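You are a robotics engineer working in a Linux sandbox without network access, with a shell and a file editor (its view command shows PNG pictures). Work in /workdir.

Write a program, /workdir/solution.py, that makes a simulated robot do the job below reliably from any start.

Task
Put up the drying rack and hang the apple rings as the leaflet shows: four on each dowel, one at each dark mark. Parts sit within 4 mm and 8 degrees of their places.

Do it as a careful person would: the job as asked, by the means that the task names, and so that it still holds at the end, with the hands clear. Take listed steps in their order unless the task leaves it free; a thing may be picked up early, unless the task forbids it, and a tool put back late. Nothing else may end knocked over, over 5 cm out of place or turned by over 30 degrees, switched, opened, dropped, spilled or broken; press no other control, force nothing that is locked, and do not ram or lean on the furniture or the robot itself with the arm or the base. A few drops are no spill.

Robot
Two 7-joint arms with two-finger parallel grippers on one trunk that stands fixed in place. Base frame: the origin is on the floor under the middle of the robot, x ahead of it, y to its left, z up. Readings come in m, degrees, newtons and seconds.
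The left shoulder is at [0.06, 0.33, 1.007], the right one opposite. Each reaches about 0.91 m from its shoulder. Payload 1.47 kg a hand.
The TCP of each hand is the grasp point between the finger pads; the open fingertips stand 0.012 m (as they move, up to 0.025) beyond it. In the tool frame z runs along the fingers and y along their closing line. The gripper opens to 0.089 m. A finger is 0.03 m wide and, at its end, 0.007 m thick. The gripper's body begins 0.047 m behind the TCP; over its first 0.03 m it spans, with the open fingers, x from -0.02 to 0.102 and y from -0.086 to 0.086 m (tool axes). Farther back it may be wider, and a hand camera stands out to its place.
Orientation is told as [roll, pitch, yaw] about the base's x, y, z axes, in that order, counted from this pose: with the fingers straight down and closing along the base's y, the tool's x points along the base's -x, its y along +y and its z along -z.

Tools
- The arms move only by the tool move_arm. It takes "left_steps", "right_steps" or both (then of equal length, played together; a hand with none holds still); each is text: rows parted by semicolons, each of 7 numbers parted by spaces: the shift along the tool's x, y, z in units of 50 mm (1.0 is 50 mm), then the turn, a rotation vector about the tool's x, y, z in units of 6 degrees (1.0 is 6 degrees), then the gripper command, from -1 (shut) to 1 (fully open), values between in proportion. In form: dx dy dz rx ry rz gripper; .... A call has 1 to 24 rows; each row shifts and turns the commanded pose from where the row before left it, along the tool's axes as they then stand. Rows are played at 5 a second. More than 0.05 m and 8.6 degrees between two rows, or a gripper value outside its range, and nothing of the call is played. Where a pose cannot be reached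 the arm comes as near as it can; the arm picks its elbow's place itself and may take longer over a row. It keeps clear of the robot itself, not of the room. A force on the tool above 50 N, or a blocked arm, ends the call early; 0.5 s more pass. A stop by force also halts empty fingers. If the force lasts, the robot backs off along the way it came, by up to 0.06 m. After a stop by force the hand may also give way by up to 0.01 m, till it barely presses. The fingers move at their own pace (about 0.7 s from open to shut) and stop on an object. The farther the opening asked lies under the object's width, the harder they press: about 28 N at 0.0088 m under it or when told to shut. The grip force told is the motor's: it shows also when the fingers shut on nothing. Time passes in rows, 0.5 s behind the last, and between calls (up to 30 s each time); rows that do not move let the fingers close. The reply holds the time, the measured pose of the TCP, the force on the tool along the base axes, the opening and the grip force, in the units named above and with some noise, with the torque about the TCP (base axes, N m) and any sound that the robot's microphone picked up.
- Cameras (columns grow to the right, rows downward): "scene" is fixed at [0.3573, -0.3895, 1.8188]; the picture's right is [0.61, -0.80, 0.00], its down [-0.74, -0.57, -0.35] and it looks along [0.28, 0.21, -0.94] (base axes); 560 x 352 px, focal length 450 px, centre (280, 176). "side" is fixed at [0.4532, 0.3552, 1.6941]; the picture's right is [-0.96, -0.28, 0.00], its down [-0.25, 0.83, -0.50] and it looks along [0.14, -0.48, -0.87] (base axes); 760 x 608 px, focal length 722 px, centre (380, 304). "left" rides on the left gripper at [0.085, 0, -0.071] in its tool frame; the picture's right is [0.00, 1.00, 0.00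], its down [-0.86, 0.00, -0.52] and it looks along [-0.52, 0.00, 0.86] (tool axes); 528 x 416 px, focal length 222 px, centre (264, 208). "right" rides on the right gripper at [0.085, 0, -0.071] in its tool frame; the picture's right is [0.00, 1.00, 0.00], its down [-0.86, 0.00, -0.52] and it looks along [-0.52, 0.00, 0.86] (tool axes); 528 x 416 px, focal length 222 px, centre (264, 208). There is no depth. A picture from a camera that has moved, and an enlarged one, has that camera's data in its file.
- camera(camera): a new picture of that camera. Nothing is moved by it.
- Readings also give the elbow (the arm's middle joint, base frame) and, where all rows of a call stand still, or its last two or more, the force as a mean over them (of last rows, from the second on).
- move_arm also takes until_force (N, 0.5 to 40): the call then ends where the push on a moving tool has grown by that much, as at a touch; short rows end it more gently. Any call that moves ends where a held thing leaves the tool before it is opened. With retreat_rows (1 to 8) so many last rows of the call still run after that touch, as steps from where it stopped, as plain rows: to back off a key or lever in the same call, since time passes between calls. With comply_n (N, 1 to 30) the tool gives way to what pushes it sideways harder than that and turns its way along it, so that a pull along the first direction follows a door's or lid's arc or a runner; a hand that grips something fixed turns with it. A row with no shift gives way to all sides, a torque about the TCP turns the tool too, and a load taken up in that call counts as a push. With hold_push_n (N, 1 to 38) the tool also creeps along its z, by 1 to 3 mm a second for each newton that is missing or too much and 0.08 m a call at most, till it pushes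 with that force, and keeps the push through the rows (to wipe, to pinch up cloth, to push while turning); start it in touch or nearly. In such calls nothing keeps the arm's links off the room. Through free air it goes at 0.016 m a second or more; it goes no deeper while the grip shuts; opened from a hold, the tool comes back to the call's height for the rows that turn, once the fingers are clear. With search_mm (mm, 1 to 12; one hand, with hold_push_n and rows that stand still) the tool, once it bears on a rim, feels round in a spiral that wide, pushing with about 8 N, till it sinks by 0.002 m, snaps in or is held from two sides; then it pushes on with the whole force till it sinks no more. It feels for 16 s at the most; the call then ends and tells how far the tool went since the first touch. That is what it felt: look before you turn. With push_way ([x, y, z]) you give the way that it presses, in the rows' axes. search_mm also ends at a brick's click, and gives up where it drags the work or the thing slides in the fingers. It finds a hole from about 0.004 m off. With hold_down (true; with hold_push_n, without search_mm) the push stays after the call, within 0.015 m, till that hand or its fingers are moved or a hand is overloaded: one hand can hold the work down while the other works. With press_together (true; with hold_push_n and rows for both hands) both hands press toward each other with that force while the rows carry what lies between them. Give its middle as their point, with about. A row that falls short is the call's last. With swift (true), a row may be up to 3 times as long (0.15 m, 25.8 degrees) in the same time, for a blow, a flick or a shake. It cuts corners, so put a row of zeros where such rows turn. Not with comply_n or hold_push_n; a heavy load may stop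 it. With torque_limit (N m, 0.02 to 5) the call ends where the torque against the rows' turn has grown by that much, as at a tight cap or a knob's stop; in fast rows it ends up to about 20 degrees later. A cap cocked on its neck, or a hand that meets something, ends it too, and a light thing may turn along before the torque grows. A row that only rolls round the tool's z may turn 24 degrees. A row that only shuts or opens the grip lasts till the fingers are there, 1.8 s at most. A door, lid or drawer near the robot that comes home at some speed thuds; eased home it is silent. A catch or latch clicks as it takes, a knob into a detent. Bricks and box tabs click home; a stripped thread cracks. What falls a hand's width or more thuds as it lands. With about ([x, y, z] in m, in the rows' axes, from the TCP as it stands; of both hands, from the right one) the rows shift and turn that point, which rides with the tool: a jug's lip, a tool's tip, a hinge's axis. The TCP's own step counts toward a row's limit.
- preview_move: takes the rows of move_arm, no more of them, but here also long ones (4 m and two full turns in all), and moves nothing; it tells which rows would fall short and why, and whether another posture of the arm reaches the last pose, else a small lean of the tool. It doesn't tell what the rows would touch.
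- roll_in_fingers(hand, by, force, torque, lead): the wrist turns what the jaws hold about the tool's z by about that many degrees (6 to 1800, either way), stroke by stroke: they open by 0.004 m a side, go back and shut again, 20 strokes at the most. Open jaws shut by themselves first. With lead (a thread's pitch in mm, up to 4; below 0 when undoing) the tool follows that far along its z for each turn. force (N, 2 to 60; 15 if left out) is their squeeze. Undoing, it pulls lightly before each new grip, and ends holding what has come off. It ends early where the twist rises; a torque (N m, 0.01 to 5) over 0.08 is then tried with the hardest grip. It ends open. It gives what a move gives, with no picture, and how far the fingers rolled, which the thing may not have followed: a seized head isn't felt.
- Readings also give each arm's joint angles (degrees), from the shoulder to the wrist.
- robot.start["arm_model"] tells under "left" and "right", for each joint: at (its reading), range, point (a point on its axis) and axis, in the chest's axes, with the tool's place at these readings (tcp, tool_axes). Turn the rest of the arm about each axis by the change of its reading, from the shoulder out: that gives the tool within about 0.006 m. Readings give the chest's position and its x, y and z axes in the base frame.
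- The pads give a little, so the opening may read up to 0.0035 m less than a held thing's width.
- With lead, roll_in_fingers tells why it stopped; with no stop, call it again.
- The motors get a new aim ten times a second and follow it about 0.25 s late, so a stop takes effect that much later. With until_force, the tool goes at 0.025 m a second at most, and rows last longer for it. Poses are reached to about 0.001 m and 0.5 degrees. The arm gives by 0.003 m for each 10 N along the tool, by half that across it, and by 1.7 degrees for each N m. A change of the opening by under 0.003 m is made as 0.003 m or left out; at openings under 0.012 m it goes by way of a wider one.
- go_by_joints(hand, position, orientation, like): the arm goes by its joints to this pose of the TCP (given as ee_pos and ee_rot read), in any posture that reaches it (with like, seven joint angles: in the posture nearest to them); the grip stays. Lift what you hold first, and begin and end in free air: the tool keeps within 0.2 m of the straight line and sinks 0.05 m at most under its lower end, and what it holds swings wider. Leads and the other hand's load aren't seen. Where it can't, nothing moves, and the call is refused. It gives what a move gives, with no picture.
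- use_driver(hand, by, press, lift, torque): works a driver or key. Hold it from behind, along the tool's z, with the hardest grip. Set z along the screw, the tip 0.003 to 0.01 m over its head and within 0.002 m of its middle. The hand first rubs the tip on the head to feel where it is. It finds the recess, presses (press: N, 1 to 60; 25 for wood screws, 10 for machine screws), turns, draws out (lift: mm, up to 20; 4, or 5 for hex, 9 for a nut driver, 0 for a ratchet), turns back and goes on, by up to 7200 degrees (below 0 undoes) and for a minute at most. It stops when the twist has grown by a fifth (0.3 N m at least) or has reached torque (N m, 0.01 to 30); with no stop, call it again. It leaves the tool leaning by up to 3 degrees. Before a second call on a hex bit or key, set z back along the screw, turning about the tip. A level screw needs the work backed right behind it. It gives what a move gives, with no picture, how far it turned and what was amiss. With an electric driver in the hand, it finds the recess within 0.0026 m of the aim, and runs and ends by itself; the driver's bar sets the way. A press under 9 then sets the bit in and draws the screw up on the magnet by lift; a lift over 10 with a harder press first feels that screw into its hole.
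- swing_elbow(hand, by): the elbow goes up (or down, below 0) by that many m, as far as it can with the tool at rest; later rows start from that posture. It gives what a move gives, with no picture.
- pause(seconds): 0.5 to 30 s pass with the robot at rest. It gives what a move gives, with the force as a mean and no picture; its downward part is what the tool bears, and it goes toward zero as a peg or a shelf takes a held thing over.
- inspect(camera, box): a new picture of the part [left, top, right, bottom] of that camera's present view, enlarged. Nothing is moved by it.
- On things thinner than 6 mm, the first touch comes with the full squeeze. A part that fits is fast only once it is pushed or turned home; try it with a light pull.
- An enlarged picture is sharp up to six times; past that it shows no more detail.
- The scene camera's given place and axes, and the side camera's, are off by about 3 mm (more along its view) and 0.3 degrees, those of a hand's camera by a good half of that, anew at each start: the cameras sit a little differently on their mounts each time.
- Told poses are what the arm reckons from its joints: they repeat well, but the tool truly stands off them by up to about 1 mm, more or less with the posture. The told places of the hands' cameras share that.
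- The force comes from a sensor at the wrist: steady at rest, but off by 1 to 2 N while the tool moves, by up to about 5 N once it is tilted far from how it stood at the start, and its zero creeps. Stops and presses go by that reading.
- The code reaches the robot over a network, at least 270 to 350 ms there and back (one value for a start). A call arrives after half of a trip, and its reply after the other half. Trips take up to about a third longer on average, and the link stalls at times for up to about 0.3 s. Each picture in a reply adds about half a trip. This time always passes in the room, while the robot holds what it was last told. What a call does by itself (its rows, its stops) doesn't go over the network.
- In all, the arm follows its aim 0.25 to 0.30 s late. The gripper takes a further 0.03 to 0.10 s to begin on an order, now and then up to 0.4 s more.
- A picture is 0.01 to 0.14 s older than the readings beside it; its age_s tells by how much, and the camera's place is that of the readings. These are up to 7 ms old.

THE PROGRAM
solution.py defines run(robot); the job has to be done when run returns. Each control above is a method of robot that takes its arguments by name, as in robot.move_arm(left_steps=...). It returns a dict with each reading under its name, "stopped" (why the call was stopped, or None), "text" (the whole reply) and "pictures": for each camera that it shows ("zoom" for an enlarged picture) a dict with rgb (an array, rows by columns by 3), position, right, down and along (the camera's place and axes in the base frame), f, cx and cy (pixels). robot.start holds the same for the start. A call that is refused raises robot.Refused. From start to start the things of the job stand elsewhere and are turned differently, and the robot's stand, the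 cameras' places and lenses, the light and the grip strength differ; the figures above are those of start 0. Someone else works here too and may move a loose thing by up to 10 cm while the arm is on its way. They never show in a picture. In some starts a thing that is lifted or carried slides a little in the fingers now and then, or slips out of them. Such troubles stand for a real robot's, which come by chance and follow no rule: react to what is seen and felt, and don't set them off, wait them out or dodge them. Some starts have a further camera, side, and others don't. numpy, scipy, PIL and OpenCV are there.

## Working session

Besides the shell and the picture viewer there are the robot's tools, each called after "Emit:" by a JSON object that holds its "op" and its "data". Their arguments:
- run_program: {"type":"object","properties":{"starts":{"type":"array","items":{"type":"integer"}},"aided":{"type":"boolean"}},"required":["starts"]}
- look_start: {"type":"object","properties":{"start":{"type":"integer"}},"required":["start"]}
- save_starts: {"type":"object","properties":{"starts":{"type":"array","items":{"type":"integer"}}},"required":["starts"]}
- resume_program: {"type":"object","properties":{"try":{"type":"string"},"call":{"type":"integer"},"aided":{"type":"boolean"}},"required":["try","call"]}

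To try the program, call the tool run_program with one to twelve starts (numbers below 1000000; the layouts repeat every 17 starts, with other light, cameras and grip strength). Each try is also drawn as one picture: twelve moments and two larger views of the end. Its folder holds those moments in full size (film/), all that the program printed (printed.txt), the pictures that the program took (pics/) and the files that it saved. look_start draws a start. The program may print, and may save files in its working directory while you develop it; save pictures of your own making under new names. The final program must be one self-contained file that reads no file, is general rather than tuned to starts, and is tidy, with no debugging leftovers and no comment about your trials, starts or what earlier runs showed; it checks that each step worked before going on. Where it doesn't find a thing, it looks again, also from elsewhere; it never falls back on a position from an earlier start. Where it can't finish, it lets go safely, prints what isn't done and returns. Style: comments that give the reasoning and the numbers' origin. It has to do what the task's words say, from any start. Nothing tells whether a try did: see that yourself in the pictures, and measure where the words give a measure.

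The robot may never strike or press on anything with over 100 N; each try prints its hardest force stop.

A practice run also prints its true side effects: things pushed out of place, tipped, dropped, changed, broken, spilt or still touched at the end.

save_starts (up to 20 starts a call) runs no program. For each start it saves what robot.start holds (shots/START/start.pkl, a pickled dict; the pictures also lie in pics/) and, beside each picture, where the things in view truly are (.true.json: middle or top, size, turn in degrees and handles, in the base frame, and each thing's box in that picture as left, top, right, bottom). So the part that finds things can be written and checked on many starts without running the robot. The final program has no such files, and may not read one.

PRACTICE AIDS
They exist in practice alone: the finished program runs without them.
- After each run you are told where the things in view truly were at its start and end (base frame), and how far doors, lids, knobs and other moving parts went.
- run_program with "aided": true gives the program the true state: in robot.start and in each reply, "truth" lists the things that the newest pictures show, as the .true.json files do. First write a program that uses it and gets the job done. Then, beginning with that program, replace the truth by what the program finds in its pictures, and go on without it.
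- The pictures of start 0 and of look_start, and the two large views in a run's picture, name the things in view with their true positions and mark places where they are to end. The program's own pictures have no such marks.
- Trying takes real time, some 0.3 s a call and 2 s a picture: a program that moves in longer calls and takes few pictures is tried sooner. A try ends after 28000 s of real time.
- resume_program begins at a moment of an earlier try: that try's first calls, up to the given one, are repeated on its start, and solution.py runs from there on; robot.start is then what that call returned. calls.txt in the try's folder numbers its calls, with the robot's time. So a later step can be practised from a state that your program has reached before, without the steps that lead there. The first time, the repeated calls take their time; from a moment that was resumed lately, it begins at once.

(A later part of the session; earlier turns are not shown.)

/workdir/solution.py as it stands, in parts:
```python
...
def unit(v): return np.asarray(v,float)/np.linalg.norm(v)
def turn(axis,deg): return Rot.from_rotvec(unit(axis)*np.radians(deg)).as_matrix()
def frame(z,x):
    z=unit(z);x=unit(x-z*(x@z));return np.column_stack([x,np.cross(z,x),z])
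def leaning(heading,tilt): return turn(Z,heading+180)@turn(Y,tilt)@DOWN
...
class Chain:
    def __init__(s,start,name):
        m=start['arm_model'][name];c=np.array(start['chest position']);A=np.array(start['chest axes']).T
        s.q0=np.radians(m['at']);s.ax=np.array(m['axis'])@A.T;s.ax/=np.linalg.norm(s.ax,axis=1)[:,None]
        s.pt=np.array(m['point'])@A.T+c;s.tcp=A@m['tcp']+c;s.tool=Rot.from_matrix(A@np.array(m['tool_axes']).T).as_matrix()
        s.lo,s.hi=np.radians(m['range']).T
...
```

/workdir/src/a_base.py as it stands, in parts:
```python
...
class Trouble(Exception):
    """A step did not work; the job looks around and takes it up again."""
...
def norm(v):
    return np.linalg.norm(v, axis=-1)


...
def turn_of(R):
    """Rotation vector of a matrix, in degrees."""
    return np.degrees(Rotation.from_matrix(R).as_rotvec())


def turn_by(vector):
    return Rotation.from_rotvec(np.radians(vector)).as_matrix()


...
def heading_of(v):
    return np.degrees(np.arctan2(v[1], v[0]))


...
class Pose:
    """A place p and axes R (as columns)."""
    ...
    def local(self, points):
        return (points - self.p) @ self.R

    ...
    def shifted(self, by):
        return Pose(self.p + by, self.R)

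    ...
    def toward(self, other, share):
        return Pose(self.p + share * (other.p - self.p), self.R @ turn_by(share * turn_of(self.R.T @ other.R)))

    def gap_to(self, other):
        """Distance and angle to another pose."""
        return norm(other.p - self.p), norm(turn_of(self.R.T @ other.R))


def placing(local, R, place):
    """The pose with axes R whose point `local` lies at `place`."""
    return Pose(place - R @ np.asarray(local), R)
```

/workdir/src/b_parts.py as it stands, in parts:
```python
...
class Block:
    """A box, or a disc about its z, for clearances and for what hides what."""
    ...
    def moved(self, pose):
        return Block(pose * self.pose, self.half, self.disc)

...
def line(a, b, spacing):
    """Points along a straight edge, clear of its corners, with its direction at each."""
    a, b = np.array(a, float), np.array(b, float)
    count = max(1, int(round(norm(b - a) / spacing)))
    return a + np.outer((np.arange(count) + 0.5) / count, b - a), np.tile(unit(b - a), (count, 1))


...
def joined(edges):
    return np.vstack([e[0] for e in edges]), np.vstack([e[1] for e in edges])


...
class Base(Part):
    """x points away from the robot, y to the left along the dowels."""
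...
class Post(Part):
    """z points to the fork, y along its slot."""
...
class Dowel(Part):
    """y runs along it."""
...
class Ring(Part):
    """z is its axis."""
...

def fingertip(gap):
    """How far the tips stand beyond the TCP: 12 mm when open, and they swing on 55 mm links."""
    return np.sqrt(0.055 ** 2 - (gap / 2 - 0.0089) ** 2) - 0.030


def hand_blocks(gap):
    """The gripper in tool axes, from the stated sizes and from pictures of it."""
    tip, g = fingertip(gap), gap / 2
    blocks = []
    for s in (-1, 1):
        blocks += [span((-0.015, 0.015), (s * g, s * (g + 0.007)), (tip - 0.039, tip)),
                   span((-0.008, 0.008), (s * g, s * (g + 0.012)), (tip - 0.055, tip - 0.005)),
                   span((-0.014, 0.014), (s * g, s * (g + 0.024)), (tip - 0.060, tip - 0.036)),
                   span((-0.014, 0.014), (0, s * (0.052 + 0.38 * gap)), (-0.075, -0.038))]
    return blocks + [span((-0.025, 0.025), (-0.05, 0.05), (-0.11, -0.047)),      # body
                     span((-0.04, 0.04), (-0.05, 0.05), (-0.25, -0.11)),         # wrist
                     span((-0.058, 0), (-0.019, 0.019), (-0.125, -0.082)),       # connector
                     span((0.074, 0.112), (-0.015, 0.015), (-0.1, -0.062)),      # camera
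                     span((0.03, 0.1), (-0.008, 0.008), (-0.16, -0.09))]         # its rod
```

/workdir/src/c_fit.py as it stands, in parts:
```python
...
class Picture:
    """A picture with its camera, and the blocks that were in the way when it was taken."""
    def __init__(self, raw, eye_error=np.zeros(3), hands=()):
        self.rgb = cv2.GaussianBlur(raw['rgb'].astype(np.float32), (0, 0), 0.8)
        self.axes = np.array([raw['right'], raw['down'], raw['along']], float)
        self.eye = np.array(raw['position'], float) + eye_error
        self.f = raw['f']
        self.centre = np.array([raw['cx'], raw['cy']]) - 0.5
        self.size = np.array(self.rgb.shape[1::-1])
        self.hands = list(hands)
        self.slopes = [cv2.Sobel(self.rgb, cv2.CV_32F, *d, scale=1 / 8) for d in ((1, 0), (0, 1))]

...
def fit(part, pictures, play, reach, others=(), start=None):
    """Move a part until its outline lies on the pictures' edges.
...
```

View /workdir/pics/a.png

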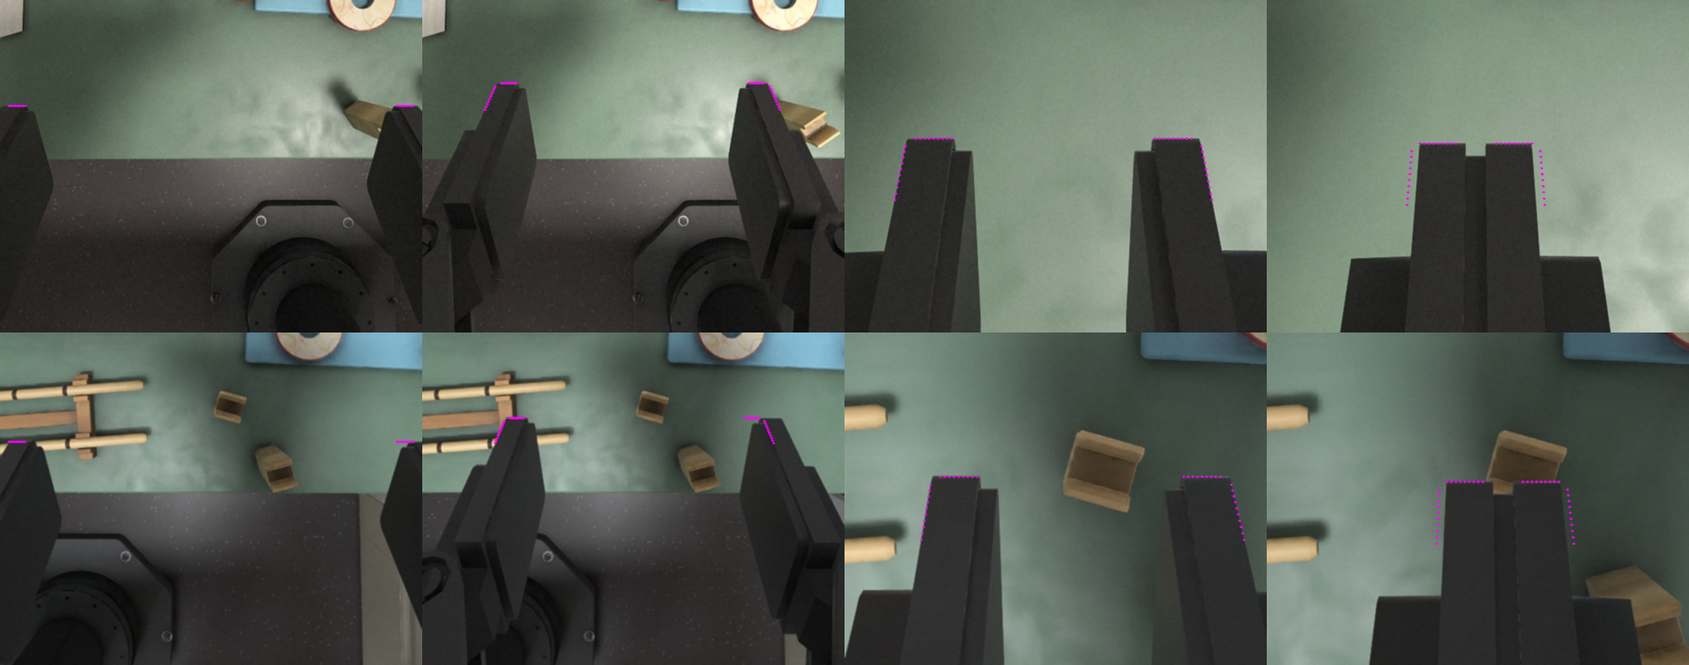

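```bash
cd /workdir; cat >> src/c_fit.py <<'E'
def best_fit(part, pictures, play, reach, others, starts):
    """The best of the fits from several first guesses."""
    return max((fit(part, pictures, play, reach, others, s) for s in starts), key=lambda found: found[1])


E
python - <<'E'
p='/workdir/src/b_parts.py';s=open(p).read()
s=s.replace('''def hand_blocks(gap):''','''class Fingertips(Part):
    """The two tips as the hand's own camera sees them, in tool axes."""

    def __init__(self, pose, gap):
        super().__init__(pose)
        self.gap = gap

    def edges(self, eye):
        tip, g = fingertip(self.gap), self.gap / 2
        found = []
        for s in (-1, 1):
            found += [line([0.015, s * (g + 0.007), tip - 0.003], [0.015, s * (g + 0.007), tip - 0.013], 0.001),
                      line([0.0141, s * (g + 0.002), tip - 0.0009], [0.0141, s * (g + 0.0065), tip - 0.0009], 0.0005)]
        return joined(found)


def hand_blocks(gap):''')
s=s.replace('''def fingertip(gap):
    """How far the tips stand beyond the TCP: 12 mm when open, and they swing on 55 mm links."""
    return np.sqrt(0.055 ** 2 - (gap / 2 - 0.0089) ** 2) - 0.030
''','''def fingertip(gap):
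    """How far the tips stand beyond the TCP: 12 mm when open, and they swing on 55 mm links."""
    return np.sqrt(0.055 ** 2 - (gap / 2 - 0.0089) ** 2) - 0.030
''')
open(p,'w').write(s)
E
cat > src/d_find.py <<'E'
E
cat > src/e_world.py <<'E'
# ---------------------------------------------------------------- what is where

class World:
    """The parts of the kit, and everything else that the hands must keep clear of."""

    def __init__(self):
        self.base = None
        self.posts, self.dowels, self.rings = [], [], []
        self.mats = []              # blocks that fingertips may come very near to
        self.clutter = []           # blocks round low things that are no parts, such as the dowel rest
        self.tall = None            # map of the distance to walls and to the leaflet

    def parts(self):
        return [p for p in (self.base, *self.posts, *self.dowels, *self.rings) if p]

    def distance_to_tall(self, points):
        if self.tall is None:
            return np.ones(len(points))
        cells = np.clip(np.rint((points[:, :2] - GRID_FROM) / CELL).astype(int), 0, np.array(self.tall.shape) - 1)
        return self.tall[cells[:, 0], cells[:, 1]]

    def measure(self, part, pictures, play, reach=0.004, needed=0.6):
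        """Refine a part's pose from pictures; False if they do not show it there."""
        others = [p.block() for p in self.parts() if p is not part]
        pose, support, count = fit(part, pictures, play, reach, others)
        if support < needed:
            return False
        part.pose = pose
        return True


CELL, GRID_FROM, GRID_CELLS = 0.002, np.array([0.3, -0.8]), (400, 750)


E
cat > src/f_hand.py <<'E'
# ---------------------------------------------------------------- arms and hands

class Arm:
    """The kinematics of one arm. The controller takes the least joint motion that follows the
    tool, and so does `solve`, so a move can be tried out here before it is made."""
    ELBOW_UP = np.array([0, 10, 0, 120, 0, 20, 0.0])

    def __init__(self, start, name):
        model = start['arm_model'][name]
        chest = Pose(start['chest position'], np.array(start['chest axes']).T)
        self.at = np.array(model['at'])
        self.axes = unit(np.array(model['axis']) @ chest.R.T)
        self.points = chest.at(model['point'])
        x, _, z = np.array(model['tool_axes'])
        self.tool = chest * Pose(model['tcp'], frame(z, x))
        self.low, self.high = np.array(model['range']).T + [[3], [-3]]
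        self.low[3] = 27            # the elbow is stretched at 23

    def forward(self, q):
        """The tool's pose, and each joint's place and axis."""
        link, points, axes = Pose(np.zeros(3)), [], []
        for axis, point, angle in zip(self.axes, self.points, q - self.at):
            points.append(link.at(point))
            axes.append(link.R @ axis)
            R = turn(axis, angle)
            link = link * Pose(point - R @ point, R)
        return link * self.tool, np.array(points), np.array(axes)

    def solve(self, pose, q, upright=False):
        """Joints near q for a pose, or None; `upright` also turns the elbow up."""
        for i in range(40):
            tool, points, axes = self.forward(q)
            # 0.3 m weighs turns against shifts.
            miss = np.r_[pose.p - tool.p, 0.3 * np.radians(turn_of(pose.R @ tool.R.T))]
            settling = upright and i < 25
            if norm(miss) < 3e-4 and not settling:
                return q
            J = np.vstack([np.cross(axes, tool.p - points).T, 0.3 * axes.T])
            inverse = J.T @ np.linalg.inv(J @ J.T + (1e-5 + 0.1 * miss @ miss) * np.eye(6))
            step = np.degrees(inverse @ miss)
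            if settling:
                wish = -q * [0, 0, 0.5, 0, 0.1, 0, 0]
                step += wish - inverse @ J @ wish
            q = np.clip(q + step * min(1, 20 / np.abs(step).max()), self.low, self.high)
        return None


def steps_between(a, b, length, angle):
    """Poses from a (left out) to b along the straight line, at most so far apart."""
    distance, turned = a.gap_to(b)
    count = int(max(1, np.ceil(distance / length), np.ceil(turned / angle)))
    return [a.toward(b, (i + 1) / count) for i in range(count)]


class Hand:
    WIDEST = 0.0888
    CAMERA = np.array([0.085, 0, -0.071])       # its place in tool axes
    DOWNWARD = 31                               # the tool's tilt at which it looks straight down

    def __init__(self, robot, world, name, readings):
        self.robot, self.world, self.name, self.readings = robot, world, name, readings
        self.side = 1 if name == 'left' else -1
        self.arm = Arm(robot.start, name)
        self.other = None
        self.asked = self.WIDEST
        self.load = {}                          # part -> its pose in tool axes; the gripped one first
        self.eye_error = np.zeros(3)            # tool axes
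        self.skins = {}

    # -- readings

    def read(self, key):
        return self.readings[f'{self.name}_{key}']

    @property
    def pose(self):
        told = Rotation.from_euler('xyz', self.read('ee_rot'), degrees=True).as_matrix()
        return Pose(self.read('ee_pos'), told @ np.diag([-1.0, 1.0, -1.0]))

    @property
    def joints(self):
        return np.array(self.read('joint angles'))

    @property
    def gap(self):
        return self.read('finger_gap')

    def note(self, reply):
        self.readings.update(reply)
        for hand in (self, self.other):
            for part, grip in hand.load.items():
                part.pose = hand.pose * grip
        return reply

    def carry(self, part):
        """From now on the part rides with the tool, as it lies at present."""
        self.load[part] = self.pose.inverse() * part.pose

    def holds_something(self):
        """Fingers that stopped short of what was asked, and press, have something between them."""
        return self.gap > self.asked + (0.004 if self.asked == 0 else 0.0003) and self.read('grasp_force') > 0.5

    def blocks(self):
        return [b.moved(self.pose) for b in hand_blocks(self.gap)]

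    # -- pictures

    def picture(self, raw, reply):
        self.note(reply)
        return Picture(raw, self.pose.R @ self.eye_error, self.blocks() + self.other.blocks())

    def look(self, points=None):
        """A picture; with points, one enlarged as far as it still shows them all."""
        if points is None:
            reply = self.robot.camera(camera=self.name)
            return self.picture(reply['pictures'][self.name], reply)
        lens = self.robot.start['pictures'][self.name]
        size = np.array(lens['rgb'].shape[1::-1])
        seen = (self.pose.local(points) - self.CAMERA) @ (turn(Y, -self.DOWNWARD) @ turn(Z, 90))
        uv = np.clip([lens['cx'], lens['cy']] + lens['f'] * seen[:, :2] / np.maximum(seen[:, 2:], 0.01), 0, size)
        half = size * np.clip(((np.ptp(uv, axis=0) + 30) / size).max(), 0.2, 1) / 2
        middle = np.clip((uv.min(0) + uv.max(0)) / 2, half, size - half)
        reply = self.robot.inspect(camera=self.name, box=[int(round(v)) for v in (*(middle - half), *(middle + half))])
        return self.picture(reply['pictures']['zoom'], reply)

    def look_at(self, *parts):
        return self.look(np.vstack([p.block().skin(0.05) for p in parts]))

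    def measure_load(self, part, pictures, play, reach=0.004):
        if not self.world.measure(part, pictures, play, reach):
            return False
        self.carry(part)
        return True

    def calibrate(self):
        """Find how the camera really sits on its mount, from where it sees the fingertips."""
        self.open(0.058)
        tips = Fingertips(self.pose, self.gap)
        picture = self.look(self.pose.at([[0.015, s * 0.036, 0.02] for s in (-1, 1)]))
        picture.hands = []
        starts = [tips.pose.shifted(np.array([a, 0, b]) @ picture.axes)
                  for a in (-0.003, -0.0015, 0, 0.0015, 0.003) for b in (-0.003, 0, 0.003)]
        pose, support, _ = best_fit(tips, [picture], [0.003, 0.003, 0.003, 0, 0, 0], 0.003, (), starts)
        if support > 0.8:
            self.eye_error = self.eye_error - tips.pose.local(pose.p)
        return support > 0.8

    # -- planning

    def skin(self, gap, load):
        key = round(gap, 3)
        if key not in self.skins:
            self.skins[key] = np.vstack([b.skin(0.005 if b.pose.p[2] > -0.03 else 0.012) for b in hand_blocks(key)])
        return np.vstack([self.skins[key], *(Block(grip, p.half, p.disc).skin(0.008) for p, grip in load.items())])

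    def room(self, poses, gap=None, ignore=(), load=None):
        """For each pose, how far hand and load stay from things (30 mm at most), and above table and mats."""
        load = self.load if load is None else load
        skin = self.skin(self.gap if gap is None else gap, load)
        world = self.world
        things = [p.block() for p in world.parts() if p not in load and p not in ignore]
        things += world.clutter + self.other.blocks()
        rooms, heights = [], []
        for pose in poses:
            points = pose.at(skin)
            low, high = points.min(0) - 0.03, points.max(0) + 0.03

            def nearest(blocks):
                for block in blocks:
                    size = np.abs(block.pose.R) @ block.half
                    if np.all(block.pose.p + size > low) and np.all(block.pose.p - size < high):
                        yield block.distance(points).min()
            rooms.append(min([0.03, world.distance_to_tall(points).min(), *nearest(things)]))
            heights.append(min([points[:, 2].min() - TABLE, *nearest(world.mats)]))
        return np.array(rooms), np.array(heights)

    def arm_room(self, q):
        """How far the axes of elbow, forearm and wrist stay from walls and table."""
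        points = self.arm.forward(q)[1]
        points = np.array([points[3], (points[3] + points[4]) / 2, points[4], points[6]])
        return min(self.world.distance_to_tall(points).min(), points[:, 2].min() - TABLE)

    def follow(self, stops, q):
        """The joints after straight moves from stop to stop, or None if the arm cannot make them."""
        needed = min(0.085, self.arm_room(q) - 0.002)       # the links are up to 75 mm thick from their axes
        for a, b in zip(stops, stops[1:]):
            for pose in steps_between(a, b, 0.04, 10):
                q = self.arm.solve(pose, q)
                if q is None or self.arm_room(q) < needed:
                    return None
        return q

    def can_make(self, *stops):
        """Whether the arm, elbow up, reaches the first pose and can go on through the others."""
        q = self.arm.solve(stops[0], Arm.ELBOW_UP, upright=True)
        return q is not None and self.arm_room(q) > 0.085 and self.follow(stops, q) is not None

    def route(self, goal, then=()):
        """Stops of a free way to the goal: straight if that is clear, else over the top."""
        here = self.pose
        needed = min(0.012, self.room([here, goal])[0].min() - 0.001)
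        top = max(here.p[2], goal.p[2])
        ways = [[here, goal]]
        for height in top + np.array([0, 0.03, 0.06, 0.1, 0.15]):
            up, over = (p.shifted((height - p.p[2]) * Z) for p in (here, goal))
            ways.append([here, up, over, goal])
        ways += [[here, up, Pose(self.home.p, R), over, goal] for up, over in (w[1:3] for w in ways[2:4])
                 for R in (self.home.R, here.R, goal.R) if not self.load or len(self.load) == 1]
        for way in ways:
            way = [b for a, b in zip([None] + way, way) if a is None or max(a.gap_to(b) / np.array([1e-3, 0.5])) > 1]
            poses = [p for a, b in zip(way, way[1:]) for p in steps_between(a, b, 0.015, 5)] or [goal]
            rooms, heights = self.room(poses)
            if rooms.min() >= needed and heights.min() > 0.003 and self.follow([*way, *then], self.joints) is not None:
                return way[1:]
        return None

    def choose(self, options, gap, ignore=(), load=None, least=0.0015):
        """The best of some ways to do a thing, or None. An option is (cost, poses, ...): the hand
        is to pass through the poses; each millimetre of room up to 12 makes up for a cost of 1."""
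        ranked = []
        for option in options:
            stops = option[1]
            poses = [p for a, b in zip(stops, stops[1:]) for p in steps_between(a, b, 0.02, 10)]
            rooms, heights = self.room([stops[0], *poses], gap, ignore, load)
            if rooms.min() > least and heights.min() > 0.0004:
                ranked.append((option[0] - 1000 * min(rooms.min(), 0.012), len(ranked), option))
        return next((option for _, _, option in sorted(ranked) if self.can_make(*option[1])), None)

    # -- moving

    @property
    def home(self):
        return Pose([0.58, self.side * 0.3, 1.0], leaning(0, 35))

    def play(self, rows, **options):
        grip = 2 * self.asked / self.WIDEST - 1
        text = '; '.join(' '.join(f'{v:.5f}' for v in (*row, grip)) for row in rows)
        return self.note(self.robot.move_arm(**{f'{self.name}_steps': text}, **options))

    def open(self, gap):
        """Set the opening, and wait for the fingers (0.7 s for the whole way, 5 rows a second)."""
        rows = 2 + int(abs(self.gap - gap) / 0.02)
        self.asked = gap
        self.play([np.zeros(6)] * rows)

    def move(self, *stops, pace=0.04, guard=None):
        """Go straight from stop to stop, `pace` per row at most, starting and ending each gently.
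        With a guard (N), returns False where the tool met that force on the way."""
        rows, last = [], self.pose
        for start, stop in zip((last, *stops), stops):
            distance, turned = start.gap_to(stop)
            count = int(np.ceil(max(distance / pace, turned / min(8, 250 * pace), 0.1) * (1 if guard else np.pi / 2)))
            for i in range(1, count + 1):
                pose = start.toward(stop, i / count if guard else (1 - np.cos(np.pi * i / count)) / 2)
                rows.append((np.r_[last.local(pose.p) / 0.05, turn_of(last.R.T @ pose.R) / 6], stop))
                last = pose
        for i in range(0, len(rows), 24):
            reply = self.play([r[0] for r in rows[i:i + 24]], **({'until_force': guard} if guard else {}))
            if self.load and not self.holds_something():
                raise Slipped(self)
            if reply['stopped']:
                if guard and 'left the tool' not in reply['stopped']:
                    return False
                raise Trouble(f'the {self.name} arm was stopped: {reply["stopped"]}')
        if self.pose.gap_to(stops[-1])[0] > 0.006:
            raise Trouble(f'the {self.name} arm fell short')
        return True

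    def settle(self, goal, within=0.0005):
        """Joint friction leaves the tool up to 2 mm off; nudge it until the readings agree."""
        for _ in range(4):
            distance, turned = self.pose.gap_to(goal)
            if distance < within and turned < 600 * within:
                return
            self.move(goal, pace=0.01)

    def travel(self, goal, then=(), pace=0.04):
        """Go to a pose through free air, in a posture from which the poses `then` can be reached."""
        way = self.route(goal, then)
        if way is None and len(self.load) < 2:
            back = self.route(self.home)
            if back:
                self.move(*back, pace=pace)
            if back is not None:
                self.straighten()
                way = self.route(goal, then)
        if way is None:
            raise Trouble(f'the {self.name} hand has no free way')
        if way:
            self.move(*way, pace=pace)

    def straighten(self):
        """Go home by the joints, into the elbow-up posture. The elbow is raised first: from a low
        posture it would swing out sideways, where a wall may be."""
        if self.read('elbow')[2] < self.arm.points[2][2] - 0.01 or abs(self.read('elbow')[1]) > 0.43:
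            self.note(self.robot.swing_elbow(hand=self.name, by=0.2))
        home = self.home
        told = Rotation.from_matrix(home.R @ np.diag([-1.0, 1.0, -1.0])).as_euler('xyz', degrees=True)
        like = self.arm.solve(home, Arm.ELBOW_UP, upright=True)
        self.note(self.robot.go_by_joints(hand=self.name, position=home.p.tolist(), orientation=told.tolist(),
                                          like=like.tolist()))

    def go_home(self):
        self.travel(self.home)
        if abs(self.joints[2]) > 45 and not self.load:
            self.straighten()

    def grasp(self, part, width, asked=0.0):
        """Close on a part; False if the fingers did not stop at its width."""
        self.open(asked)
        if not self.holds_something():
            self.play([np.zeros(6)] * 2)        # the gripper is at times 0.4 s late
        if self.holds_something() and abs(self.gap - width) < 0.003:
            self.carry(part)
            return True
        return False

    def release(self, gap):
        self.load = {}
        self.open(gap)
        if self.gap < gap - 0.003:
            self.play([np.zeros(6)] * 3)


class Slipped(Trouble):
    def __init__(self, hand):
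        super().__init__(f'the {hand.name} hand lost what it held')
        self.hand = hand


E
cat > src/g_job.py <<'E'
# ---------------------------------------------------------------- the job

def up_and_near(along, roll):
    """The direction square to a level axis, rolled from straight up toward the robot."""
    near = unit(np.cross(along, Z))
    near *= -np.sign(near[0])
    return np.cos(np.radians(roll)) * unit(Z - along * along[2]) + np.sin(np.radians(roll)) * near


def pointing(axis, way):
    return axis if axis @ way >= 0 else -axis


class Job:
    HANG = HOLE_R - DOWEL_R         # how far a ring's middle hangs under the dowel's axis
    GRIP_DEEP = 0.028               # length of dowel between the pads while it is threaded
    GRIP_SHORT = 0.0115             # ... and when centred: it stands 14 mm out of the post
    LEAN, ROLL = 20, 70             # of the hand that holds a dowel, see end_grip

    def __init__(self, robot):
        self.robot, self.world = robot, World()
        readings = dict(robot.start)
        self.left, self.right = self.hands = [Hand(robot, self.world, n, readings) for n in ('left', 'right')]
        self.left.other, self.right.other = self.right, self.left
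        self.seated = {}            # (row, side) -> post
        self.laid = {}              # row -> dowel
        self.hung = {}              # dowel -> its rings

    def hand_on(self, side):
        return self.left if side > 0 else self.right

    def do(self):
        for hand in self.hands:
            hand.straighten()
        for hand in self.hands:
            hand.travel(Pose([0.62, hand.side * 0.25, 1.02], leaning(0, 35)))
            hand.calibrate()
        self.survey()
        for side in (1, -1):
            for row in (1, -1):
                self.set_post(row, side)
            self.hand_on(side).go_home()
        for row in (1, -1):
            self.hang_row(row, self.hand_on(-row))

    # -- posts

    def post_grips(self, post):
        """Pads on the two slotted faces, 13 mm under the top; tilted, the arm reaches the far sockets."""
        heading = heading_of(pointing(post.pose.R[:, 0], X))
        top = post.pose.at(POST_HALF[2] * Z)
        for tilt in (35, 42, 28, 50):
            grip = placing([-0.003, 0, 0.012], leaning(heading, tilt), top - 0.013 * Z)
            yield abs(tilt - 35) / 5, [grip.shifted(0.06 * Z), grip]

    def seated_tool(self, grip, seat):
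        """The tool's pose when the post that it holds so is in its seat, with the hand on the near side."""
        tools = [seat * Pose(np.zeros(3), turn(Z, a)) * grip.inverse() for a in (0, 180)]
        return max(tools, key=lambda tool: tool.R[:, 2] @ seat.R[:, 0])

    def set_post(self, row, side):
        world, hand = self.world, self.hand_on(side)
        seat = world.base.seat(row, side)
        options = []
        for post in world.posts:
            for cost, stops in ([] if post.fitted else self.post_grips(post)):
                tool = self.seated_tool(stops[1].inverse() * post.pose, seat)
                if hand.can_make(tool.shifted(0.04 * Z), tool):
                    options.append((cost + 100 * (side * world.base.pose.local(post.pose.p)[1] < 0), stops, post))
        choice = hand.choose(options, 0.028)
        if not choice:
            raise Trouble('no post can be taken')
        _, (above, grip), post = choice
        hand.open(0.028)
        hand.travel(above, then=[grip])
        before = post.pose
        if not world.measure(post, [hand.look_at(post)], [0.003, 0.003, 0.0005, 0, 0, 4]):
            raise Trouble('the post is not where it was')
        grip = post.pose * before.inverse() * grip
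        hand.move(grip.shifted(0.025 * Z))
        if not hand.move(grip, guard=4):
            raise Trouble('the hand met something on its way to the post')
        hand.settle(grip, 0.001)
        # The pads draw the post to their middle and square it.
        lying = hand.pose.inverse() * post.pose
        post.pose = hand.pose * Pose(lying.p * [1, 0, 1], frame(lying.R[:, 2] * [1, 0, 1], lying.R[:, 0] * [1, 0, 1]))
        if not hand.grasp(post, 2 * POST_HALF[0]):
            raise Trouble('the post was missed')
        hand.move(hand.pose.shifted(0.035 * Z))
        self.insert(hand, post, row, side)

    def insert(self, hand, post, row, side):
        world = self.world

        def tool(height):
            return self.seated_tool(hand.load[post], world.base.seat(row, side)).shifted(height * Z)
        hand.travel(tool(SOCKET_DEEP + 0.02), then=[tool(0)])
        for _ in range(3):
            seat = world.base.seat(row, side)
            picture = hand.look(np.vstack([post.block().skin(0.05), seat.at([[0.05, -0.05, -0.03], [-0.03, 0.05, -0.03]])]))
            if not hand.measure_load(post, [picture], [0.002, 0.0003, 0.002, 0.2, 2, 0.2]):
                raise Trouble('the post sits badly in the fingers')
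            if not world.measure(world.base, [picture], [0.003, 0.003, 0.0005, 0, 0, 1]):
                raise Trouble('the base is not where it was')
            hand.move(tool(SOCKET_DEEP + 0.004), pace=0.01)
            hand.settle(tool(SOCKET_DEEP + 0.004))
            hand.move(tool(-0.003), pace=0.003, guard=5)
            if post.pose.p[2] - seat.p[2] < 0.004:
                break
            hand.move(tool(SOCKET_DEEP + 0.02), pace=0.01)
        else:
            raise Trouble('the post does not go in')
        hand.release(0.028)
        post.pose = world.base.seat(row, side)
        post.fitted, self.seated[row, side] = True, post
        hand.move(hand.pose.shifted(0.06 * Z), pace=0.02)
        if not world.measure(post, [hand.look_at(post)], [0.001, 0.001, 0.001, 1, 1, 2]):
            raise Trouble('the post is not in its socket')

    # -- dowels

    def end_grip(self, dowel_pose, side, deep, roll, sunk=0.002):
        """The tool's pose with the last `deep` of the dowel's end on that side between the pads.

        The hand leans away from the rings, to leave room for the other one and for the posts.
        Rolled toward the robot, its pads lie above and below the dowel: they then bear the rings'
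        lever by pressure, while friction alone lets the dowel sag at about 0.07 N m (four rings).
        """
        inward = pointing(dowel_pose.R[:, 1], -side * Y)
        out = up_and_near(inward, roll)
        R = frame(np.sin(np.radians(self.LEAN)) * inward - np.cos(np.radians(self.LEAN)) * out, inward)
        corner = dowel_pose.p + (deep - DOWEL_HALF) * inward - sunk * out
        return placing([0.015, 0, fingertip(2 * DOWEL_R)], R, corner)

    def take_dowel(self, holder):
        world = self.world

        def grips(dowel):
            for roll, sunk in itertools.product((0, 10, 20, 30), (0.002, 0.0005)):
                grip = self.end_grip(dowel.pose, holder.side, self.GRIP_DEEP, roll, sunk)
                yield abs(roll - 10) / 10 + (sunk < 0.002) * 2 - 100 * dowel.pose.p[0], [grip.shifted(0.06 * Z), grip], dowel
        choice = holder.choose([o for d in world.dowels if not d.fitted for o in grips(d)], 0.018, world.dowels)
        if not choice:
            raise Trouble('no dowel can be taken')
        _, (above, grip), dowel = choice
        holder.open(0.018)
        holder.travel(above, then=[grip])
        before = dowel.pose
        if not world.measure(dowel, [holder.look_at(dowel)], [0.003, 0.003, 0.0005, 0, 0, 1]):
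            raise Trouble('the dowel is not where it was')
        grip = dowel.pose * before.inverse() * grip
        holder.move(grip.shifted(0.02 * Z))
        holder.settle(grip.shifted(0.02 * Z))
        if not holder.move(grip, guard=4):
            raise Trouble('the hand met something on its way to the dowel')
        holder.settle(grip)
        if not holder.grasp(dowel, 2 * DOWEL_R):
            raise Trouble('the dowel was missed')
        self.hung[dowel] = []
        holder.move(holder.pose.shifted(0.04 * Z), pace=0.015)
        return dowel

    def holding_at(self, holder, dowel, place):
        """The holder's pose that has the dowel at a place, with the hand rolled toward the robot."""
        grip = holder.load[dowel]
        along = pointing(grip.R[:, 1], X)
        inward = pointing(place.R[:, 1], -holder.side * Y)
        return placing(grip.p, frame(inward, up_and_near(inward, self.ROLL)) @ frame(along, -Z).T, place.p)

    def measure_held_dowel(self, holder, dowel, pictures):
        """It can slide between the pads and swing about them."""
        if not holder.measure_load(dowel, [holder.look_at(dowel), *pictures], [0.003, 0.003, 0.003, 1.5, 0, 1.5], 0.006):
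            raise Trouble('the dowel sits badly in the fingers')

    def hang_row(self, row, holder):
        world, threader = self.world, holder.other
        dowel = self.take_dowel(holder)
        station = world.base.pose * Pose([-0.125, holder.side * 0.02, 0.10])
        holder.travel(self.holding_at(holder, dowel, station))
        self.measure_held_dowel(holder, dowel, [])
        holder.settle(self.holding_at(holder, dowel, station), 0.001)
        for mark in MARKS:
            ring = self.take_ring(threader)
            self.thread(threader, ring, dowel, mark)
        self.lay(holder, dowel, row)
        for _ in range(3):
            self.inspect_row(threader, row)
            if abs(self.shift_of(row)) < 0.0012:
                break
            self.centre(holder, row)
        holder.go_home()
        self.true_rings(threader, row)
        threader.go_home()

    # -- rings

    def ring_grips(self, hand, ring):
        """Across the ring, with the pads' lowest corner just past its middle and 1.5 mm above its
        underside. The steep tilt lets the dowel pass the camera later on."""
        up = pointing(ring.pose.R[:, 2], Z)
        for heading, tilt in itertools.product(range(-75, 76, 15), (57, 52, 46)):
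            R = frame(up, X) @ leaning(heading, tilt)
            ahead = unit(R[:, 2] - up * (R[:, 2] @ up))
            grip = placing([-0.015, 0, fingertip(2 * RING_R)], R, ring.pose.p + 0.0015 * ahead - 0.003 * up)
            yield abs(heading + 15 * hand.side) / 20 + (57 - tilt) / 3, [grip.shifted(0.06 * Z), grip]

    def take_ring(self, hand):
        world = self.world
        loose = sorted((r for r in world.rings if not r.fitted),
                       key=lambda r: (hand.side * world.base.pose.local(r.pose.p)[1] < 0, r.pose.p[0]))
        for ring in loose:
            choice = hand.choose(self.ring_grips(hand, ring), 0.07, [ring])
            if choice:
                break
        else:
            raise Trouble('no ring can be taken')
        hand.open(0.07)
        hand.travel(choice[1][0], then=choice[1][1:])
        if not world.measure(ring, [hand.look_at(ring)], [0.003, 0.003, 0.002, 4, 4, 0]):
            raise Trouble('the ring is not where it was')
        choice = hand.choose([o for o in self.ring_grips(hand, ring) if o[1][0].gap_to(hand.pose)[1] < 20], 0.07, [ring])
        if not choice:
            raise Trouble('the ring cannot be taken')
        grip = choice[1][1]
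        hand.move(grip.shifted(0.02 * Z))
        hand.settle(grip.shifted(0.02 * Z), 0.001)
        hand.move(grip, guard=3)
        if hand.pose.gap_to(grip)[0] > 0.003:
            raise Trouble('the hand met something on its way to the ring')
        # 3 mm under its width the soft ring is held with 2 to 5 N; it would keep a dent from 7 N on.
        if not hand.grasp(ring, 2 * RING_R - 0.001, 2 * RING_R - 0.003):
            raise Trouble('the ring was missed')
        hand.move(hand.pose.shifted(0.04 * Z), pace=0.015)
        return ring

    def threadings(self, hand, ring, dowel, mark):
        """Ways to slide the held ring over the free tip to a mark (counted toward that tip)."""
        out = pointing(dowel.pose.R[:, 1], hand.side * Y)
        grip = hand.load[ring]
        axis = pointing(grip.R[:, 2], X)
        for roll, skew in itertools.product((0, 15, 30), (0, 4, 8, 12)):
            # Skewing the ring a little takes the camera off the dowel's line.
            R = frame(out, up_and_near(out, roll)) @ frame(turn(Y, -skew) @ axis, -Z).T
            # The top of the hole is where it will hang.
            at_mark = placing(grip.p, R, dowel.pose.p + (mark + HOLE_R * np.sin(np.radians(skew))) * out)
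            before_tip = at_mark.shifted((DOWEL_HALF + 0.02 - mark) * out)
            viewpoint = before_tip.shifted(0.06 * Z - 0.06 * out)
            yield roll / 15 + skew / 2, [viewpoint, before_tip.shifted(0.06 * Z), before_tip, at_mark,
                                         at_mark.shifted(-(self.HANG - 0.001) * Z)]

    def thread(self, hand, ring, dowel, mark):
        world, holder = self.world, hand.other

        def plan():
            choice = hand.choose(self.threadings(hand, ring, dowel, mark), 0.07, [ring], load={})
            if not choice:
                raise Trouble('the ring cannot be brought to the dowel')
            return choice[1]
        stops = plan()
        hand.travel(stops[0], then=stops[1:], pace=0.03)
        out = pointing(dowel.pose.R[:, 1], hand.side * Y)
        picture = hand.look(np.vstack([ring.block().skin(0.05), dowel.pose.p + (DOWEL_HALF + 0.005) * out]))
        if not hand.measure_load(ring, [picture], [0.002, 0.002, 0.002, 5, 5, 0]):
            raise Trouble('the ring sits badly in the fingers')
        self.measure_held_dowel(holder, dowel, [picture])
        _, over, before_tip, at_mark, lowered = plan()
        hand.move(over, before_tip, pace=0.025)
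        hand.settle(before_tip, 0.001)
        hand.move(at_mark, pace=0.018)
        hand.settle(at_mark, 0.0007)
        hand.move(lowered, pace=0.004)
        hand.release(0.07)
        out = pointing(dowel.pose.R[:, 1], hand.side * Y)
        ring.pose = Pose(dowel.pose.p + mark * out - self.HANG * Z, frame(out, Z))
        ring.fitted = True
        holder.carry(ring)
        self.hung[dowel].append(ring)
        hand.move(hand.pose.shifted(0.06 * Z), pace=0.02)
        if not holder.measure_load(ring, [hand.look_at(ring)], [0.001, 0.001, 0.003, 4, 2, 0]):
            raise Trouble('the ring does not hang on the dowel')

    # -- laying and truing

    def overlook(self, hand):
        """Bring a hand's camera over the rack."""
        base = self.world.base.pose
        for near, aside in ((0, 0.02), (0.03, 0.05), (0.06, 0.1)):
            R = leaning(heading_of(base.R[:, 0]), hand.DOWNWARD + 8)
            goal = placing(hand.CAMERA, R, base.at([-0.02 - near, hand.side * aside, 0.31]))
            if hand.can_make(goal):
                return hand.travel(goal)
        raise Trouble('the rack cannot be looked at')

    def lay(self, holder, dowel, row):
        """Into the forks, still 16 mm toward the holder, whose pads cover that much too much of it."""
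        world, viewer = self.world, holder.other

        def tool(height):
            bed = world.base.bed(row) * Pose([0, holder.side * (self.GRIP_DEEP - self.GRIP_SHORT), height])
            return self.holding_at(holder, dowel, bed)
        self.overlook(viewer)
        if not world.measure(world.base, [viewer.look_at(world.base)], [0.003, 0.003, 0.0005, 0, 0, 1]):
            raise Trouble('the base is not where it was')
        holder.travel(tool(0.025), then=[tool(0)], pace=0.012)
        self.measure_held_dowel(holder, dowel, [viewer.look_at(dowel)])
        holder.move(tool(0.013), pace=0.005)
        holder.settle(tool(0.013))
        holder.move(tool(0.0005), pace=0.002, guard=3)
        if abs(dowel.pose.p[2] - world.base.bed(row).p[2]) > 0.003:
            raise Trouble('the dowel does not go into the forks')
        holder.release(0.018)
        dowel.fitted, self.laid[row] = True, dowel
        holder.move(holder.pose.shifted(0.04 * holder.side * world.base.pose.R[:, 1]), pace=0.015)

    def inspect_row(self, viewer, row):
        world, dowel = self.world, self.laid[row]
        self.overlook(viewer)
        pictures = [viewer.look_at(world.base, dowel)]
        if not world.measure(world.base, pictures, [0.002, 0.002, 0.0005, 0, 0, 1]):
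            raise Trouble('the base is not where it was')
        bed = world.base.bed(row)
        dowel.pose = bed * Pose(self.shift_of(row) * Y)
        if not world.measure(dowel, pictures, [0.001, 0.004, 0.0003, 0, 0, 0.5], 0.006):
            raise Trouble('the dowel is not in the forks')
        for ring in self.hung[dowel]:
            ring.pose = Pose(dowel.pose.at([0, dowel.pose.local(ring.pose.p)[1], -self.HANG]), frame(bed.R[:, 1], Z))
            if not world.measure(ring, pictures, [0.0003, 0.001, 0.004, 4, 1, 0], 0.006):
                raise Trouble('a ring is not on the dowel')

    def shift_of(self, row):
        return self.world.base.bed(row).local(self.laid[row].pose.p)[1]

    def centre(self, hand, row):
        """Take the dowel by its very end and carry it the rest of the way. Slid instead, it would
        drag the loose posts askew."""
        dowel, along = self.laid[row], self.world.base.pose.R[:, 1]
        shift = self.shift_of(row)
        # 1 mm high, so that the closing fingers lift the dowel rather than press on the post.
        grip = self.end_grip(dowel.pose, hand.side, self.GRIP_SHORT, self.ROLL, 0.004).shifted(0.001 * Z)
        aside = grip.shifted(0.025 * hand.side * along)
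        hand.travel(aside, then=[grip])
        hand.settle(aside)
        hand.move(grip, pace=0.004, guard=3)
        hand.settle(grip)
        if not hand.grasp(dowel, 2 * DOWEL_R):
            raise Trouble('the dowel was missed')
        for ring in self.hung[dowel]:
            hand.carry(ring)
        centred = grip.shifted(-shift * along)
        hand.move(grip.shifted(0.002 * Z), centred.shifted(0.002 * Z), pace=0.004)
        hand.settle(centred.shifted(0.002 * Z))
        hand.move(centred.shifted(-0.0005 * Z), pace=0.002, guard=3)
        hand.release(0.018)
        hand.move(hand.pose.shifted(0.03 * hand.side * along), pace=0.015)

    def true_rings(self, hand, row):
        pass


def run(robot):
    Job(robot).do()
E
cat > src/z_dev.py <<'E'

# ---- development instrumentation
import pickle as _pk, time as _time
_T={'truth':[], 'n':0, 'job':None, 'log':[]}
def _say(*a):
    j=_T['job'];print('%5.0f'%(j.left.readings['time'] if j else 0),*a)
def _mm(v): return '['+' '.join('%.1f'%x for x in np.atleast_1d(v)*1000)+']'
def _dg(v): return '['+' '.join('%.1f'%x for x in np.atleast_1d(v))+']'
_KIND={'Base':'rack base','Post':'forked','Dowel':'wooden dowel','Ring':'apple ring'}
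_note=Hand.note
def _n(self,reply):
    if 'truth' in reply and reply.get('pictures'): _T['truth']=reply['truth']
    for l in reply.get('text','').split('\n'):
        if any(k in l for k in ('short by','leant','thud','sound','heard','blocked','left the tool','keeps clear','itself')): _say('!',self.name,l[:200])
    return _note(self,reply)
Hand.note=_n
_pic=Hand.picture
def _p(self,raw,reply):
    p=_pic(self,raw,reply);p.raw=raw;p.truth=reply.get('truth');return p
Hand.picture=_p
def _strip(p): return dict(eye=p.eye,told=np.array(p.raw['position']),axes=p.axes,f=p.f,hands=[(b.pose.p,b.pose.R,b.half,b.disc) for b in p.hands])
_measure=World.measure
def _m(self,part,pictures,play,reach=0.004,needed=0.6):
    before=part.pose
    others=[p.block() for p in self.parts() if p is not part]
    pose,support,count=fit(part,pictures,play,reach,others)
    ok=_measure(self,part,pictures,play,reach,needed)
    kind=type(part).__name__;tr=[t for p in pictures for t in (p.truth or []) if _KIND[kind] in t['name']]
    t=min(tr,key=lambda t:norm(t['centre']-pose.p)) if tr else None
    import sys;who=sys._getframe(1);who=(who.f_back if who.f_code.co_name=='measure_load' else who).f_code.co_name
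    ax=2 if kind in('Ring','Post') else 1
    _say('  m%d'%_T['n'],who,kind,'ok' if ok else 'FAIL','%.2f'%support,count,'moved',_mm(pose.p-before.p),'%.1f'%before.gap_to(pose)[1],*(('err',_mm(pose.p-t['centre']),'true',t['yaw'],t['tilt'],'axis',_dg(np.degrees(np.arcsin(pose.R[:,ax])))) if t else ()))
    _T['log'].append(dict(n=_T['n'],who=who,kind=kind,before=(before.p,before.R),after=(pose.p,pose.R),play=play,reach=reach,support=support,truth=t,others=[(b.pose.p,b.pose.R,b.half,b.disc) for b in others],pics=[_strip(p) for p in pictures]))
    _T['n']+=1
    return ok
World.measure=_m
def _trace(cls,name):
    f=getattr(cls,name)
    def g(self,*a,**k):
        _say('>',name,*[getattr(x,'name',x if isinstance(x,(int,float)) else type(x).__name__) for x in a])
        return f(self,*a,**k)
    setattr(cls,name,g)
for _f in ('set_post','take_dowel','take_ring','thread','lay','centre','true_rings','survey','recover','true_ring','stand_up','fetch_dowel'):
    if hasattr(Job,_f): _trace(Job,_f)
_trace(Hand,'straighten')
_grasp=Hand.grasp
def _g(self,*a):
    r=_grasp(self,*a);_say('  grasp',r,self.gap,self.read('grasp_force'),'J',_dg(self.joints));return r
Hand.grasp=_g
_cal=Hand.calibrate
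def _c(self):
    r=_cal(self);_say('  calibrate',self.name,r,_mm(self.eye_error));return r
Hand.calibrate=_c
def _truth_survey(self):
    T={}
    for hand in self.hands:
        for y in (0.28,0.06):
            hand.travel(Pose([0.55,hand.side*y-0.05,1.02],leaning(0,35)))
            pic=hand.look()
            for t in pic.truth: T[t['name'],tuple(t['centre'])if 'centre' in t else 0]=t
        hand.go_home()
    load_truth(self.world,T.values())
def load_truth(w,T):
    for t in T:
        if 'centre' not in t or t.get('yaw') is None: continue
        P=Pose(t['centre'],turn(Z,t['yaw']+90));n=t['name']
        if 'rack base' in n: w.base=Base(P)
        elif 'forked' in n: w.posts.append(Post(P.shifted(.0005*Z)))
        elif 'wooden dowel' in n: w.dowels.append(Dowel(P))
        elif 'apple' in n: w.rings.append(Ring(Pose(P.p+.0005*Z)))
        elif 'rest' in n: w.clutter.append(Block(P,[.036,.081,.0095]))
        elif 'blue board' in n: w.mats.append(Block(P,[.0875,.0875,.003]))
    g=np.stack(np.meshgrid(*[np.arange(n) for n in GRID_CELLS],indexing='ij'),-1)*CELL+GRID_FROM;b=w.base.pose.p
    free=(g[...,1]>b[1]-0.52)&~((g[...,0]>b[0]+.123)&(np.abs(g[...,1]-b[1])<.21))&(g[...,0]<1.04)
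    w.tall=cv2.distanceTransform(free.astype(np.uint8),cv2.DIST_L2,5)*CELL
if not hasattr(Job,'survey'): Job.survey=_truth_survey
def _report(robot,job):
    T=[t for c in ('scene','left','right') for t in robot.camera(camera=c).get('truth',[]) if 'centre' in t]
    T=list({(t['name'],tuple(t['centre'])):t for t in T}.values())
    b=[t for t in T if 'rack base' in t['name']]
    if not b: return
    B=Pose(b[0]['centre'],turn(Z,b[0]['yaw']+90))
    for k in ('forked','wooden','apple'):
        print('END',k,*['%s y%d t%d'%(_mm(B.local(np.array(t['centre']))).replace('.0',''),(t['yaw']-b[0]['yaw']+45)%90-45,t['tilt']) for t in sorted(T,key=lambda t:(round(B.local(np.array(t['centre']))[0],1),t['centre'][1])) if k in t['name']])
_init=Job.__init__
def _i(self,robot):
    _init(self,robot);_T['job']=self
Job.__init__=_i
_run=run
def run(robot):
    import io,contextlib,traceback
    buf=io.StringIO()
    with contextlib.redirect_stdout(buf):
        try: _run(robot)
        except Exception: print('EXC',traceback.format_exc()[-700:])
        _say('finished')
        if 'truth' in robot.start: _report(robot,_T['job'])
    open('log.txt','w').write(buf.getvalue());_pk.dump(_T['log'],open('fits.pkl','wb'))
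    print('\n'.join(l[:160] for l in buf.getvalue().split('\n') if 'Trouble:' in l or 'Error' in l or 'Slipped:' in l or 'not done' in l)[-300:])
E
cat > build.sh <<'E'
#!/bin/bash
cd /workdir
if [ "$1" = final ]; then cat src/[a-y]_*.py > solution.py; else cat src/[a-z]_*.py > solution.py; fi
python -m py_compile solution.py && wc -l solution.py
E
chmod +x build.sh; ./build.sh
cat > mock.py <<'E'
import sys,pickle,json,glob,time,traceback
exec(''.join(open(f).read() for f in sorted(glob.glob('/workdir/src/[a-z]_*.py'))))
class Fake:
    class Refused(Exception): pass
    def __init__(s,k):
        s.start=pickle.load(open('shots/%d/start.pkl'%k,'rb'));s.st={k:v for k,v in s.start.items() if k not in('pictures','arm_model')}
        s.arm={n:Arm(s.start,n) for n in('left','right')};s.q={n:np.array(s.start[n+'_joint angles']) for n in s.arm};s.rng={n:[] for n in s.arm};s.calls=0
        s.pose={n:s.arm[n].forward(s.q[n])[0] for n in s.arm}
    def reply(s):
        s.calls+=1;s.st['time']+=.9
        for n in s.arm:
            P=s.pose[n];s.st[n+'_ee_pos']=P.p.tolist();s.st[n+'_ee_rot']=Rotation.from_matrix(P.R@np.diag([-1.,1,-1])).as_euler('xyz',degrees=True).tolist()
            s.st[n+'_joint angles']=s.q[n].tolist();s.st[n+'_elbow']=s.arm[n].forward(s.q[n])[1][3].tolist();s.rng[n].append(s.q[n])
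        return dict(s.st,text='',stopped=None)
    def move_arm(s,left_steps=None,right_steps=None,**k):
        for n,t in(('left',left_steps),('right',right_steps)):
            if t:
                rows=[[float(v) for v in r.split()] for r in t.split(';')];assert len(rows)<=24
                for r in rows:
                    assert norm(np.array(r[:3]))<=1 and norm(np.array(r[3:6]))*6<=8.6,r
                    s.pose[n]=s.pose[n]*Pose(np.array(r[:3])*.05,turn_by(np.array(r[3:6])*6));q=s.arm[n].solve(s.pose[n],s.q[n]);s.st['time']+=.2
                    if q is None: _say('MOCK: out of reach',n,s.pose[n].p,s.q[n].round())
                    else: s.q[n]=q
                s.st[n+'_finger_gap']=max((r[6]+1)*.0444,s.width.get(n,0));s.st[n+'_grasp_force']=5
        return s.reply()
    width={}
    def swing_elbow(s,hand,by): return s.reply()
    def go_by_joints(s,hand,position,orientation,like):
        s.q[hand]=np.array(like);s.pose[hand]=s.arm[hand].forward(s.q[hand])[0];s.st['time']+=3;return s.reply()
def truth_of(k):
    T={}
    for f in glob.glob('shots/%d/pics/*.true.json'%k):
        d=json.load(open(f));d=d if isinstance(d,list) else d.get('things',d)
        for t in d:
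            if 'centre' in t: T[t['name'],tuple(t['centre'])]=t
    return list(T.values())
Hand.look=lambda s,p=None:None
Hand.calibrate=lambda s:True
World.measure=lambda s,*a,**k:True
_g0,_r0=Hand.grasp,Hand.release
def g(s,part,width,asked=0.):
    s.robot.width[s.name]=width;return _g0(s,part,width,asked)
def r(s,gap):
    s.robot.width[s.name]=0;return _r0(s,gap)
Hand.grasp,Hand.release=g,r
_ch=Hand.choose
def ch(s,options,gap,ignore=(),load=None,**k):
    o=_ch(s,options,gap,ignore,load,**k)
    if o: 
        a,b=s.room(o[1],gap,ignore,load);_say('   choose cost %.1f room %.1f height %.1f'%(o[0],a.min()*1e3,b.min()*1e3),sys._getframe(1).f_code.co_name)
    else: _say('   choose NONE',sys._getframe(1).f_code.co_name)
    return o
Hand.choose=ch
if __name__=='__main__':
    import io,contextlib
    for k in map(int,sys.argv[1:]):
        Fake.width={};robot=Fake(k);Job.survey=lambda s:(s.world.base or load_truth(s.world,truth_of(k)))
        buf=io.StringIO();t=time.time();msg='ok'
        with contextlib.redirect_stdout(buf):
            try: _run(robot)
            except Exception: msg=traceback.format_exc()[-600:]
        open('pics/mock%d.txt'%k,'w').write(buf.getvalue())
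        print(k,'cpu %.0f sim %.0f calls %d'%(time.time()-t,robot.st['time'],robot.calls),'straighten',buf.getvalue().count('straighten'),'MOCK',buf.getvalue().count('MOCK'),msg)
E
python mock.py 0; cat pics/mock0.txt
```

```text
1265 solution.py
0 cpu 8 sim 478 calls 210 straighten 5 MOCK 0 ok
    0 > straighten
    4 > straighten
   11 > set_post 1 1
   11    choose cost 0.0 room 5.0 height 56.7 set_post
   19   grasp True 0.018 5 J [14.8 17.5 13.9 125.5 -73.3 25.5 102.2]
   31 > set_post -1 1
   31    choose cost 0.0 room 5.0 height 56.7 set_post
   39   grasp True 0.018 5 J [-0.0 13.4 10.9 143.7 -29.6 -12.4 15.8]
   55 > set_post 1 -1
   55    choose cost 0.0 room 5.0 height 56.7 set_post
   63   grasp True 0.018 5 J [12.2 8.3 -18.2 138.0 84.1 17.8 -105.8]
   75 > set_post -1 -1
   75    choose cost 0.0 room 5.0 height 56.7 set_post
   83   grasp True 0.018 5 J [31.9 12.8 -31.2 147.4 -0.5 -12.8 11.9]
   96 > take_dowel right
   96    choose cost -59.8 room 14.4 height 0.8 take_dowel
  106   grasp True 0.008 5 J [135.4 -37.9 -132.5 126.1 -20.0 10.7 -85.1]
  111 > take_ring left
  111    choose cost 0.0 room 24.0 height 9.0 take_ring
  116    choose cost 0.0 room 24.0 height 9.0 take_ring
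  119   grasp True 0.057 5 J [9.6 35.4 16.3 113.1 -154.2 27.8 153.3]
  121 > thread left Ring Dowel -0.063
  121    choose cost 4.0 room 10.2 height 92.9 plan
  130    choose cost 4.0 room 10.2 height 92.9 plan
  141 > take_ring left
  141    choose cost 0.0 room 30.0 height 9.0 take_ring
  151    choose cost 0.0 room 30.0 height 9.0 take_ring
  155   grasp True 0.057 5 J [6.6 42.8 4.7 132.4 -3.0 -51.9 -3.5]
  157 > thread left Ring Dowel -0.021
  157    choose cost 4.0 room 10.2 height 92.9 plan
  165    choose cost 4.0 room 10.2 height 92.9 plan
  176 > take_ring left
  176    choose cost 0.0 room 30.0 height 9.0 take_ring
  185    choose cost 0.0 room 30.0 height 9.0 take_ring
  189   grasp True 0.057 5 J [5.7 61.0 30.2 94.4 31.9 -37.9 -45.5]
  190 > thread left Ring Dowel 0.021
  190    choose cost 0.0 room 14.3 height 89.5 plan
  199    choose cost 0.0 room 14.3 height 89.5 plan
  209 > take_ring left
  209    choose cost 0.0 room 30.0 height 7.0 take_ring
  217    choose cost 0.0 room 30.0 height 7.0 take_ring
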